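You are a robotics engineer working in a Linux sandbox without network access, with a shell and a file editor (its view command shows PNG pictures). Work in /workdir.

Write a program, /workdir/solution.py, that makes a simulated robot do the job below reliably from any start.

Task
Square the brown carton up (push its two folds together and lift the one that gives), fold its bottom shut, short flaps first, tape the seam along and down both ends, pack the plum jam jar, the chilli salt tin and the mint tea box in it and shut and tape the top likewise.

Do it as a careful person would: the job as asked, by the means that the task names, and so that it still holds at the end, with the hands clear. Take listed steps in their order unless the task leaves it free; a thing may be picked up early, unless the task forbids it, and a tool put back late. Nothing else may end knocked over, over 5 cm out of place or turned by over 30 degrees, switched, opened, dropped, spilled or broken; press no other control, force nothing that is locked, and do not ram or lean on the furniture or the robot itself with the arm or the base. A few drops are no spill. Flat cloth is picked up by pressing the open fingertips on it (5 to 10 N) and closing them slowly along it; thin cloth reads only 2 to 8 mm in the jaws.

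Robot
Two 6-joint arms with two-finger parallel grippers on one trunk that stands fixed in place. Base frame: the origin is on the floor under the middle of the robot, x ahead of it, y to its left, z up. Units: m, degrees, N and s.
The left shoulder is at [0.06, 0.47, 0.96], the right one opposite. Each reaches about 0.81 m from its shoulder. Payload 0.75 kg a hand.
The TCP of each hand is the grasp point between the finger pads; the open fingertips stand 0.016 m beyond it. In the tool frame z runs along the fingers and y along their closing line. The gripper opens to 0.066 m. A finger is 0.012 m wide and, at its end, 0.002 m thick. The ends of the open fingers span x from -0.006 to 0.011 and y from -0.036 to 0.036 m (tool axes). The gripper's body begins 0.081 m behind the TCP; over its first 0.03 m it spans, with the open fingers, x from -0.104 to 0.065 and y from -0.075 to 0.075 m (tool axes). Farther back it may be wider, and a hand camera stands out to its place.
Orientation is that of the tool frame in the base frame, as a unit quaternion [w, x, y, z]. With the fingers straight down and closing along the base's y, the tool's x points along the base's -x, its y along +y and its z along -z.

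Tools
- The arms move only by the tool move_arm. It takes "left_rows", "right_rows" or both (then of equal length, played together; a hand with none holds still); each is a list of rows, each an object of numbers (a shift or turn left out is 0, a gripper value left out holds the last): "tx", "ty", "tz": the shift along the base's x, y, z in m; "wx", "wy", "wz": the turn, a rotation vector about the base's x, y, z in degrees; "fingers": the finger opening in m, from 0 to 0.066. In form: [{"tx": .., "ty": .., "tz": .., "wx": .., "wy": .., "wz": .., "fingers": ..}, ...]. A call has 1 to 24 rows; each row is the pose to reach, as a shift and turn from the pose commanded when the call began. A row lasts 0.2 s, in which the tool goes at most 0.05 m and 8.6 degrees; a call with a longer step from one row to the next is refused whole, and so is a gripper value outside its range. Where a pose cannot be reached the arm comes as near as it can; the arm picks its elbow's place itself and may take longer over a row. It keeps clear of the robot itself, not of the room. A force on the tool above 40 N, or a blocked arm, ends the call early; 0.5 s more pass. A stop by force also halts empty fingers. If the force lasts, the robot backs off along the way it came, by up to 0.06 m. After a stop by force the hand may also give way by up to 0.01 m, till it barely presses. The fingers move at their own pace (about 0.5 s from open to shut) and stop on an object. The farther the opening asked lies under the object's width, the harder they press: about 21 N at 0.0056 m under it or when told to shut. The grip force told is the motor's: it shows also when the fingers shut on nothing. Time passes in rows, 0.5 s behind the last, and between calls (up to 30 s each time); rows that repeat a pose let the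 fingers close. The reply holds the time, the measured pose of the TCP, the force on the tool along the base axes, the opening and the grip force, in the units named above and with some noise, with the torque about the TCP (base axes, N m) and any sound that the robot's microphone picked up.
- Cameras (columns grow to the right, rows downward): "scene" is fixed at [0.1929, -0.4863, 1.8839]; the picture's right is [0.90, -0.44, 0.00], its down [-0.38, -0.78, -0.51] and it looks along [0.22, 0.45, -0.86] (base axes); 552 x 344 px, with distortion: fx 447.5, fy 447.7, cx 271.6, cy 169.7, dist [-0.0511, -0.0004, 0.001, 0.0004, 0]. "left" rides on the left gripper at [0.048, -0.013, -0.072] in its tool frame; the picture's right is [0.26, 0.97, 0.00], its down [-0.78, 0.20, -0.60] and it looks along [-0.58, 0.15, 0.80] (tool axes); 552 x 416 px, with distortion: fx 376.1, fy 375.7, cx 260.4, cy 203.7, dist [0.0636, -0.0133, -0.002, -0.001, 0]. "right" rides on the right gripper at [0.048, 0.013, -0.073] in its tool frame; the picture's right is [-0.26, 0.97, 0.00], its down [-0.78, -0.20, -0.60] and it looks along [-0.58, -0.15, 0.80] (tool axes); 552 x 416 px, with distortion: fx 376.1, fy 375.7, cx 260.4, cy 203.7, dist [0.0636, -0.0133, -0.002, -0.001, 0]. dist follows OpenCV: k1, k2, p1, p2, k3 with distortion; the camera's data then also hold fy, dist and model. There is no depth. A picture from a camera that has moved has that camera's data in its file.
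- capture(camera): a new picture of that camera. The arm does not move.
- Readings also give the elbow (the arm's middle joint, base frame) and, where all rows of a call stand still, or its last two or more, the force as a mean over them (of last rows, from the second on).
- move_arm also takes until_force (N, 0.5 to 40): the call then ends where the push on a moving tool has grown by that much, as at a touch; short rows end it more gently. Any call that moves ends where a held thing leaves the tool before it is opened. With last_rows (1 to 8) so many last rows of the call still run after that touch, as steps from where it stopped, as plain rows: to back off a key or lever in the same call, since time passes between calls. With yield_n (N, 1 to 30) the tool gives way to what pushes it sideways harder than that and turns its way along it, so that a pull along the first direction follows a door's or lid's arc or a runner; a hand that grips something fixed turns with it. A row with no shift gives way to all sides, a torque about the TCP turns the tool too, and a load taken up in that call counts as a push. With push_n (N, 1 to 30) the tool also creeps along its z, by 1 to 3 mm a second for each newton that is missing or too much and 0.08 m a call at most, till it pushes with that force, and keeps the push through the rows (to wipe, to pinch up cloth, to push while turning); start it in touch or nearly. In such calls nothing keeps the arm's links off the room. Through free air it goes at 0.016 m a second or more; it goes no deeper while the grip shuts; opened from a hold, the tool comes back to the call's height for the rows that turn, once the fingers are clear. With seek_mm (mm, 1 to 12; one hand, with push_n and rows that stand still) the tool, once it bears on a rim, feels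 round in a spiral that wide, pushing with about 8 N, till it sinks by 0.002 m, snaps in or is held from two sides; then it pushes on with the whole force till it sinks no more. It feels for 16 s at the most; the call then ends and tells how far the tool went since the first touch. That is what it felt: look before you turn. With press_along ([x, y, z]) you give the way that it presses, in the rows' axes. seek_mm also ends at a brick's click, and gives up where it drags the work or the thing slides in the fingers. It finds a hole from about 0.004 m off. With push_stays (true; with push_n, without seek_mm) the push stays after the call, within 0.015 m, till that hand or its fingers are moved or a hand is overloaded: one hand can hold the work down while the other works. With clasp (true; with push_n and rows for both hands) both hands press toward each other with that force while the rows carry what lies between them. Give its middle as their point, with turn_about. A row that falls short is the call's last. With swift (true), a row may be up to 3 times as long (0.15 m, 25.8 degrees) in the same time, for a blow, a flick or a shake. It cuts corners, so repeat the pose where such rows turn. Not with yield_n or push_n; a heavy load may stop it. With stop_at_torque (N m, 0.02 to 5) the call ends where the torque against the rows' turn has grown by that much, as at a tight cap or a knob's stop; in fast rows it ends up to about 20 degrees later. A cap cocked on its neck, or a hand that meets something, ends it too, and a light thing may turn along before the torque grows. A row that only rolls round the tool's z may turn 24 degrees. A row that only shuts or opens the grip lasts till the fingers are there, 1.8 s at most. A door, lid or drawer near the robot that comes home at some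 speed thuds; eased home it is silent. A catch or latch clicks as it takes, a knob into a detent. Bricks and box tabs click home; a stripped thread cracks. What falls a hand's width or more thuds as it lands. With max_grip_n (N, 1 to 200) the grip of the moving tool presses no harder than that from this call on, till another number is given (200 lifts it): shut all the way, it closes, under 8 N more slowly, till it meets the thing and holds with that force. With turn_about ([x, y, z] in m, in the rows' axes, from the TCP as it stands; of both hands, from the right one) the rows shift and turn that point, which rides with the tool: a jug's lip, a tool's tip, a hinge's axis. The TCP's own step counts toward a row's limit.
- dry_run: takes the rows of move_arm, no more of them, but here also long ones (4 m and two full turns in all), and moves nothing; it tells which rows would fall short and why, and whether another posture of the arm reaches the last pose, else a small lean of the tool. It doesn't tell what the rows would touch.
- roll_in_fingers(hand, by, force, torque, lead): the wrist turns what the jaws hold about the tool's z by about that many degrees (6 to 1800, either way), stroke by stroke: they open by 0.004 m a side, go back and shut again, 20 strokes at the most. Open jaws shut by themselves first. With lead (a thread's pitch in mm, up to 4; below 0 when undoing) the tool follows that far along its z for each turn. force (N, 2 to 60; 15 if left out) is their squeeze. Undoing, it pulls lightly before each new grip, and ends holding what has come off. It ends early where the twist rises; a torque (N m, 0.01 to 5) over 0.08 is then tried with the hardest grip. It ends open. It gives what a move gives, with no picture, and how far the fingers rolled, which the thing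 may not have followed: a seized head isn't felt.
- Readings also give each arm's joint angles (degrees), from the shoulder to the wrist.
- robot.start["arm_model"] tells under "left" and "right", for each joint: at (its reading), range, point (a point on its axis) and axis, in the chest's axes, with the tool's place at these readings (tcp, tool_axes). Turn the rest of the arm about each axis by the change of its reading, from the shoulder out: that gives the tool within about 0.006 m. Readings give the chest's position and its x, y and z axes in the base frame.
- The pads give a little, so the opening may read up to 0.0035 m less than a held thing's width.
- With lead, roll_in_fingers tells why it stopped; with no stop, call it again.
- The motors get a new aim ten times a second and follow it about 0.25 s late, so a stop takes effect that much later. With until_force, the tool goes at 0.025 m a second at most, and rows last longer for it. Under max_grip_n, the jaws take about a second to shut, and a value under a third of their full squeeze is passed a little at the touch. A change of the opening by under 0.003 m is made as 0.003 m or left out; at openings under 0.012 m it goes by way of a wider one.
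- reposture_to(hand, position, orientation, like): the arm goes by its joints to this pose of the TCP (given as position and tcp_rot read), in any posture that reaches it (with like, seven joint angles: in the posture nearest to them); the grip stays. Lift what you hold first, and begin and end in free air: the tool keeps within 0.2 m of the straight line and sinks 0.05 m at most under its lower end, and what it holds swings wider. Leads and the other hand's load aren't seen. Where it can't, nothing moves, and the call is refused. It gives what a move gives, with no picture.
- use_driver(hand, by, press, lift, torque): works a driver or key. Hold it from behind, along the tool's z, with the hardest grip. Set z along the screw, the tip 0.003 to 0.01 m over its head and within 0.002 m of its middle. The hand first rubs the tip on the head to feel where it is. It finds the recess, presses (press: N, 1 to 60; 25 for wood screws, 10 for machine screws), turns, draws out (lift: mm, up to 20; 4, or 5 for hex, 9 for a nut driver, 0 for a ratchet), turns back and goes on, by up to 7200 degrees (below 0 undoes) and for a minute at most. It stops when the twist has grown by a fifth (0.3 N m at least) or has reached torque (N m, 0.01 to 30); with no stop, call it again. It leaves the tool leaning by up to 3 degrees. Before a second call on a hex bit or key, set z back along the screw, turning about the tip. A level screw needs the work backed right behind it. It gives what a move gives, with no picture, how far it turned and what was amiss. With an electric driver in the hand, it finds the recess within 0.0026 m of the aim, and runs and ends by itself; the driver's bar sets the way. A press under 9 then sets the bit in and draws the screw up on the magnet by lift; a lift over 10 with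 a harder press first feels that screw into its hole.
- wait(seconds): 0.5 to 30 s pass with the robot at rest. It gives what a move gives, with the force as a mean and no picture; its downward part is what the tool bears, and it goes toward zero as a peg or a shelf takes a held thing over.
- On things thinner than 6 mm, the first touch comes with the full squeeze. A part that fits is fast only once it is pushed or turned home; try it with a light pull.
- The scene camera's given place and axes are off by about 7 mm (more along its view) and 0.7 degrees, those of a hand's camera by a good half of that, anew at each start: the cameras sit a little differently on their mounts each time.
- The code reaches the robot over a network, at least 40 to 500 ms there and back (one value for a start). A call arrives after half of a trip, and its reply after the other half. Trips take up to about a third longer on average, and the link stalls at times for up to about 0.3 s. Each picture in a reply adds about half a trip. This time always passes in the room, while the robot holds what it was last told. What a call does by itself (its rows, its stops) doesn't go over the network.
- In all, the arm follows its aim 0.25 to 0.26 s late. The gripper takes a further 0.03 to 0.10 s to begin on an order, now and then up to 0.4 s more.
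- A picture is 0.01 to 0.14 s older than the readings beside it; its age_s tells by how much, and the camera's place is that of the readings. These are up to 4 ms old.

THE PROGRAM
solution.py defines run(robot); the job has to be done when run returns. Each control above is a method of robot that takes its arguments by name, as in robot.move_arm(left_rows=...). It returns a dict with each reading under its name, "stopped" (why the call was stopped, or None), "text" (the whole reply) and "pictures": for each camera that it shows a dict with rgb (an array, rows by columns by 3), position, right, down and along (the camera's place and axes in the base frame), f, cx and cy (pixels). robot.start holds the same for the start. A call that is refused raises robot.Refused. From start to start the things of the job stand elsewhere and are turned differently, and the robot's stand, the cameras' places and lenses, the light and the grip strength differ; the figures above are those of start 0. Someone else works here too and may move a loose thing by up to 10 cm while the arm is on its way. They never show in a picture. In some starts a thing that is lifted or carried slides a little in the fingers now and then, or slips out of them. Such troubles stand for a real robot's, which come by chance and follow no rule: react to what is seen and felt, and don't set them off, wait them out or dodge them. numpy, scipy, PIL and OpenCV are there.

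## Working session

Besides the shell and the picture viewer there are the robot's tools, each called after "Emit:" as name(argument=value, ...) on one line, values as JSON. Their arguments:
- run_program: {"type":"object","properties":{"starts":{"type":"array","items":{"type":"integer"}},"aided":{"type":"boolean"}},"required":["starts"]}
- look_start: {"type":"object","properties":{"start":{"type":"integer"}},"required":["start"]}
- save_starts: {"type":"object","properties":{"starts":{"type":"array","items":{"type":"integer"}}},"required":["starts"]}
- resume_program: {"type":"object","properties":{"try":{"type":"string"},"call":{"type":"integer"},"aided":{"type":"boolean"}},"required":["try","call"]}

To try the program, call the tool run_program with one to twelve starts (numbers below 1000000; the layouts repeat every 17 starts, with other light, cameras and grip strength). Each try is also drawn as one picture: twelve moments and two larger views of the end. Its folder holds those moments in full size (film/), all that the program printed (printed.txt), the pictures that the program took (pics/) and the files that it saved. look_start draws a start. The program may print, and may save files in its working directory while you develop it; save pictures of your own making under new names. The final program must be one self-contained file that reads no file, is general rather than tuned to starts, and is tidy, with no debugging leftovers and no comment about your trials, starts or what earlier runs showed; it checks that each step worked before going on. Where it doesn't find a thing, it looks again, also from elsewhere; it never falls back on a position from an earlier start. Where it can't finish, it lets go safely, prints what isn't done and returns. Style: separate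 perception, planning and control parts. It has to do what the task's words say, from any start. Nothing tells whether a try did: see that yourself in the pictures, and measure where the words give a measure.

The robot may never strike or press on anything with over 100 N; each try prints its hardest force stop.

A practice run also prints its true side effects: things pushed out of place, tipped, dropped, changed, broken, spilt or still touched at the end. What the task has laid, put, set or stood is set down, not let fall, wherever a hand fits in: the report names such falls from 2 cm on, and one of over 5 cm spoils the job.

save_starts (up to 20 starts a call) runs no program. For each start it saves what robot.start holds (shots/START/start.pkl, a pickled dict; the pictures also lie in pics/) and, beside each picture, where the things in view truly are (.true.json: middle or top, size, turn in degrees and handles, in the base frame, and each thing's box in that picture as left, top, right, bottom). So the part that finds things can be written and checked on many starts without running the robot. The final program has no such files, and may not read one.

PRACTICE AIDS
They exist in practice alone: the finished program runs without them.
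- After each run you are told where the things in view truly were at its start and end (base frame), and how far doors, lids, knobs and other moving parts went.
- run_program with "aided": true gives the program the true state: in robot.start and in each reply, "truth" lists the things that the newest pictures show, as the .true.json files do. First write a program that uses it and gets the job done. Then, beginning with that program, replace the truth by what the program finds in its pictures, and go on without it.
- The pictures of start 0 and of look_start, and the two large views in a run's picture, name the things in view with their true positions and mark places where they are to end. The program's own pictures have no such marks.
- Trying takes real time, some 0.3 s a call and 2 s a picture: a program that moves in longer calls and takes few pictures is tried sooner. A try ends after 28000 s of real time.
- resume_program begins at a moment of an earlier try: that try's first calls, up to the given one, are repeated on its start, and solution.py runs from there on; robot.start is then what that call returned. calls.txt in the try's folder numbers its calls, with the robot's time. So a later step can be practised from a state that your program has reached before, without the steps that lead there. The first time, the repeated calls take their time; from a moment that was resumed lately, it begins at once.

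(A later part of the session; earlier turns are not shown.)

```bash
cd /workdir; ls; ls src dev; wc -l src/* dev/*.py; cat src/a_geometry.py
```

```text
dev
pics
runs
shots
solution.py
src
start0
tmp
dev:
ba.py
base0.py
bot.py
cal1.py
cal2.py
ev.py
fit3.py
fitk.py
gunreach.py
kin.py
load.py
mk.sh
mock.py
mont.py
vis.py

src:
a_geometry.py
b_models.py
  173 src/a_geometry.py
  147 src/b_models.py
   26 dev/ba.py
   32 dev/base0.py
  365 dev/bot.py
   60 dev/cal1.py
   25 dev/cal2.py
   18 dev/ev.py
   16 dev/fit3.py
   20 dev/fitk.py
   23 dev/gunreach.py
   47 dev/kin.py
   53 dev/load.py
   43 dev/mock.py
   17 dev/mont.py
   25 dev/vis.py
 1090 total
"""Square a flat carton up, tape its bottom, pack three things in it and tape its top.

Parts: geometry, models of the things, perception, planning, control, and the job itself.
Units are metres, degrees and newtons; places are in the robot's base frame.
"""
from collections import namedtuple
from dataclasses import dataclass, replace
from itertools import product

import cv2
import numpy as np
from scipy.spatial import cKDTree
from scipy.spatial.transform import Rotation

# ======================================================================================
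# Geometry
# ======================================================================================

X, Y, Z = np.eye(3)
LEFT, RIGHT = "left", "right"
SIDE = {LEFT: 1, RIGHT: -1}
DOWN = np.diag([-1.0, 1.0, -1.0])       # fingers down, closing along the base's y
TIP = 0.016                             # fingertips beyond the tool's centre point
OPEN = 0.066                            # widest opening of the fingers
UPPER_ARM, FOREARM, HAND = (0.06, 0.0, 0.3), 0.3, 0.1997
JOINT_LOW = np.array([-175, -104, 2, -175, -105, -175.0])
JOINT_HIGH = np.array([175, 70, 178, 175, 126, 175.0])

Pose = namedtuple("Pose", "p R opening")
Box = namedtuple("Box", "centre axes half")


class Trouble(Exception):
    """A step did not work."""


class OutOfReach(Trouble):
    """An arm cannot take a pose."""


def vec(*values):
    return np.array(values, float)


def unit(v):
    return np.asarray(v, float) / np.linalg.norm(v)


def sind(angle):
    return np.sin(np.radians(angle))


def cosd(angle):
    return np.cos(np.radians(angle))


def wrap(angle, period=360.0):
    return (angle + period / 2) % period - period / 2


def heading(v):
    return np.degrees(np.arctan2(v[1], v[0]))


def rx(angle):
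    c, s = cosd(angle), sind(angle)
    return np.array([[1, 0, 0], [0, c, -s], [0, s, c]])


def ry(angle):
    c, s = cosd(angle), sind(angle)
    return np.array([[c, 0, s], [0, 1, 0], [-s, 0, c]])


def rz(angle):
    c, s = cosd(angle), sind(angle)
    return np.array([[c, -s, 0], [s, c, 0], [0, 0, 1]])


def from_rotvec(turn):
    return Rotation.from_rotvec(np.radians(turn)).as_matrix()


def to_rotvec(R):
    return np.degrees(Rotation.from_matrix(R).as_rotvec())


def frame(z, x):
    """Axes with the given z and with x as near to the given one as can be."""
    z = unit(z)
    x = unit(x - (x @ z) * z)
    return np.column_stack([x, np.cross(z, x), z])


def at_tip(point, R, opening=0.0, finger=0):
    """Pose with the middle of the fingertips, or the tip of finger -1 or +1, at a point."""
    return Pose(point - R @ vec(0, finger * opening / 2, TIP), R, opening)


def shifted(pose, shift):
    return pose._replace(p=pose.p + shift)


def between(a, b, share):
    turn = to_rotvec(b.R @ a.R.T)
    return Pose(a.p + (b.p - a.p) * share, from_rotvec(turn * share) @ a.R, b.opening)


def box_distance(points, box):
    """Distance of points from a box; negative inside."""
    beyond = np.abs((points - box.centre) @ box.axes) - box.half
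    return np.linalg.norm(np.maximum(beyond, 0), axis=-1) + np.minimum(beyond.max(-1), 0)


def box_outline(low, high, spacing):
    """Points along the twelve edges of a box."""
    ticks = [np.linspace(a, b, int((b - a) / spacing) + 2) for a, b in zip(low, high)]
    grid = np.array(list(product(*ticks)))
    return grid[((grid == low) | (grid == high)).sum(1) >= 2]


def shoulder(hand):
    return vec(0.06, 0.47 * SIDE[hand], 0.96)


def chain(hand, q):
    """Place and axes of the tool, and a point and the axis of each joint."""
    side = SIDE[hand]
    waist = rz(-side * q[0])
    upper = waist @ ry(q[1])
    fore = upper @ ry(q[2])
    bent = fore @ rz(-side * q[3]) @ ry(q[4])
    elbow = shoulder(hand) + upper @ UPPER_ARM
    wrist = elbow + FOREARM * fore[:, 2]
    points = np.array([shoulder(hand)] * 2 + [elbow] + [wrist] * 3)
    axes = np.array([-side * Z, waist[:, 1], waist[:, 1], -side * fore[:, 2], bent[:, 1], -side * bent[:, 2]])
    return wrist + HAND * bent[:, 2], bent @ rz(-side * q[5]), points, axes


def forward(hand, q, opening=None):
    return Pose(*chain(hand, q)[:2], opening)


def jacobian(hand, q):
    p, _, points, axes = chain(hand, q)
    return np.vstack([np.cross(axes, p - points).T, axes.T])


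def postures(hand, pose):
    """The two sets of joint angles that give a pose, with the wrist bent either way."""
    side = SIDE[hand]
    wrist = pose.p - HAND * pose.R[:, 2] - shoulder(hand)
    upper = np.linalg.norm(UPPER_ARM)
    cosine = (wrist @ wrist - upper ** 2 - FOREARM ** 2) / (2 * upper * FOREARM)
    if abs(cosine) > 1:
        raise OutOfReach(f"the {hand} arm cannot reach {np.round(pose.p, 3)}")
    bend, kink = np.degrees(np.arccos(cosine)), heading(vec(UPPER_ARM[2], UPPER_ARM[0]))
    lift = heading(vec(wrist[2], np.hypot(*wrist[:2]))) - heading(vec(upper + FOREARM * cosine, FOREARM * sind(bend)))
    rest = (rz(heading(wrist)) @ ry(lift + bend)).T @ pose.R
    pitch = np.degrees(np.arccos(np.clip(rest[2, 2], -1, 1)))
    twist, roll = heading(rest[:2, 2]), heading(vec(-rest[2, 0], rest[2, 1]))
    return [vec(-side * heading(wrist), lift - kink, bend + kink,
                wrap(-side * (twist + half)), sign * pitch, wrap(-side * (roll + half)))
            for sign, half in ((1, 0), (-1, 180))]


def nearest_posture(hand, pose, q):
    """Joint angles for a pose that follow on from the angles q."""
    return min((q + wrap(option - q) for option in postures(hand, pose)), key=lambda new: np.abs(new - q).sum())


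def joint_margin(q):
    return min((q - JOINT_LOW).min(), (JOINT_HIGH - q).min())
```

```bash
cd /workdir; cat src/b_models.py
```

```text
# ======================================================================================
# Models of the robot's body and of the things
# ======================================================================================

TABLE = 0.74                            # height of the table top
BOARD = 0.0035                          # thickness of the card
FLAP = 0.075                            # from a flap's crease to its free edge
HALF_LONG, HALF_SHORT = 0.107, 0.077    # from the carton's middle to its walls
LONG_CREASE, SHORT_CREASE = 0.0485, 0.0445
FLAT_TOP = 0.752                        # upper face of the flat carton
MIDDLE_HEIGHT = {"lying": 0.819, "bottom up": 0.864, "upright": 0.7905}
ROLLER = 0.0115                         # radius of the tape gun's roller
GUN_HEIGHT = 0.769                      # middle plane of the gun as it lies on the table

Item = namedtuple("Item", "name half height square grip")
ITEMS = (Item("plum jam jar", 0.026, 0.062, False, 15.0),
         Item("chilli salt tin", 0.0255, 0.052, False, 12.0),
         Item("mint tea box", 0.026, 0.066, True, 8.0))

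ROOM = [Box(vec(0.6, 0, TABLE - 0.05), np.eye(3), vec(0.6, 1.0, 0.05)),     # the table
        Box(vec(0, 0, 0.733), np.eye(3), vec(0.18, 0.6, 0.1))]              # the robot's deck


def finger_points():
    """Outline of one finger from its inner face, in tool axes."""
    return np.array([(x, y, z)
                     for z in np.arange(TIP, -0.079, -0.0078)
                     for x in np.linspace(np.interp(-z, [-TIP, 0.05], [-0.003, -0.028]),
                                          np.interp(-z, [-TIP, 0.035, 0.045], [0.006, 0.018, 0.028]), 3)
                     for y in (np.interp(-z, [-TIP, 0.05], [0, 0.005]),
                               np.interp(-z, [-TIP, 0.028, 0.045], [0.002, 0.022, 0.026]))])


FINGER = finger_points()
HAND_PARTS = [box_outline(vec(*low), vec(*high), 0.014) for low, high in (
    ((-0.020, -0.078, -0.100), (0.020, 0.078, -0.078)),     # rail
    ((0.045, -0.034, -0.094), (0.066, 0.034, -0.072)),      # camera
    ((-0.120, -0.025, -0.143), (-0.065, 0.025, -0.098)),    # outrigger
    ((-0.065, -0.020, -0.110), (0.045, 0.020, -0.090)),     # bracket
    ((-0.030, -0.032, -0.215), (0.030, 0.032, -0.100)))]    # wrist
LINK = box_outline(vec(-0.03, -0.035, 0), vec(0.03, 0.035, 0.3), 0.03)

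# The gun's axes: origin in the roller, x from the handle to the roller, y towards the roll.
GUN_ROLL = vec(-0.1075, 0.0605, 0)
GUN_BOXES = [Box(GUN_ROLL, np.eye(3), vec(0.048, 0.048, 0.029)),
             Box(vec(-0.232, 0.033, 0), np.eye(3), vec(0.063, 0.012, 0.018)),
             Box(vec(-0.025, 0.008, 0), np.eye(3), vec(0.036, 0.018, 0.029))]
GUN_PARTS = [box_outline(box.centre - box.half, box.centre + box.half, 0.014) for box in GUN_BOXES]


def arm_parts(hand, q, opening, carried=()):
    """Convex sets of points that outline an arm and what it carries (given in tool axes)."""
    p, R, joints, axes = chain(hand, q)
    finger = FINGER + opening / 2 * Y
    parts = [p + part @ R.T for part in (finger, finger * (1, -1, 1), *HAND_PARTS, *carried)]
    for start, end in ((joints[2], joints[3]), (joints[1], joints[2])):
        parts.append(start + LINK @ frame(end - start, np.cross(axes[1], end - start)).T)
    return parts


@dataclass(frozen=True)
class Thing:
    """Something that lies on the table, with its place and turn."""
    centre: np.ndarray
    yaw: float

    @property
    def axes(self):
        return rz(self.yaw)

    def point(self, *local):
        return self.centre + self.axes @ vec(*local)


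@dataclass(frozen=True)
class Flat(Thing):
    """The flat carton, from the middle of its outline at table height: x along the tube, folds at y = +-0.18."""

    def boxes(self):
        return [Box(self.point(0, 0, 0.006), self.axes, vec(0.1235, 0.18, 0.006))]


@dataclass(frozen=True)
class Gun(Thing):
    """The tape gun on the table, from its roller."""

    def boxes(self):
        return [Box(self.point(*box.centre), self.axes, box.half) for box in GUN_BOXES]


@dataclass(frozen=True)
class Standing(Thing):
    """One of the things to pack, from the middle of its top."""
    item: Item = None

    def boxes(self):
        half = vec(self.item.half, self.item.half, self.item.height / 2)
        return [Box(self.centre - half[2] * Z, self.axes, half)]


FAR, NEAR, INNER, OUTER = range(4)      # the walls at +y, -y, -x and +x of a standing carton


@dataclass(frozen=True)
class Carton(Thing):
    """The squared carton, from its middle. Standing, its seam runs along y; lying, its tube runs along x."""
    attitude: str = "lying"
    shear: float = 0.0                  # how far its corners are from square
    upper: tuple = (0, 0, 0, 0)         # how far each flap is folded in; when lying, those at -x
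    lower: tuple = (0, 0, 0, 0)

    @property
    def top(self):
        """Outer face of the shut upper flaps."""
        return self.centre[2] + LONG_CREASE + 0.002

    def panels(self):
        """The four walls, the four upper flaps and the four lower flaps."""
        axes = self.axes @ ry(-90) if self.attitude == "lying" else self.axes
        across = vec(cosd(self.shear), -sind(self.shear), 0)
        walls = ((HALF_LONG * Y, across, HALF_SHORT, SHORT_CREASE), (-HALF_LONG * Y, -across, HALF_SHORT, SHORT_CREASE),
                 (-HALF_SHORT * across, Y, HALF_LONG, LONG_CREASE), (HALF_SHORT * across, -Y, HALF_LONG, LONG_CREASE))
        boxes = []

        def add(middle, along, up, half_width, half_height):
            boxes.append(Box(self.centre + axes @ middle, axes @ np.column_stack([along, up, np.cross(along, up)]),
                             vec(half_width, half_height, BOARD / 2)))

        for middle, along, half_width, crease in walls:
            add(middle, along, Z, half_width, crease)
        for end, angles in ((Z, self.upper), (-Z, self.lower)):
            for (middle, along, half_width, crease), angle in zip(walls, angles):
                up = end * cosd(angle) + np.cross(along, Z) * sind(angle)
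                add(middle + crease * end + FLAP / 2 * up, along, up, half_width - 0.005, FLAP / 2)
        return boxes

    boxes = panels

    def flap_point(self, wall, angle, radius, off=0.0, along=0.0):
        """Point by an upper flap at that angle: so far from its crease, off its outer face and along it."""
        out, reach, crease = ((Y, HALF_LONG, SHORT_CREASE), (-Y, HALF_LONG, SHORT_CREASE),
                              (-X, HALF_SHORT, LONG_CREASE), (X, HALF_SHORT, LONG_CREASE))[wall]
        return self.point(*(out * (reach - radius * sind(angle) + off * cosd(angle))
                            + Z * (crease + radius * cosd(angle) + off * sind(angle))
                            + (X if wall in (FAR, NEAR) else Y) * along))
```

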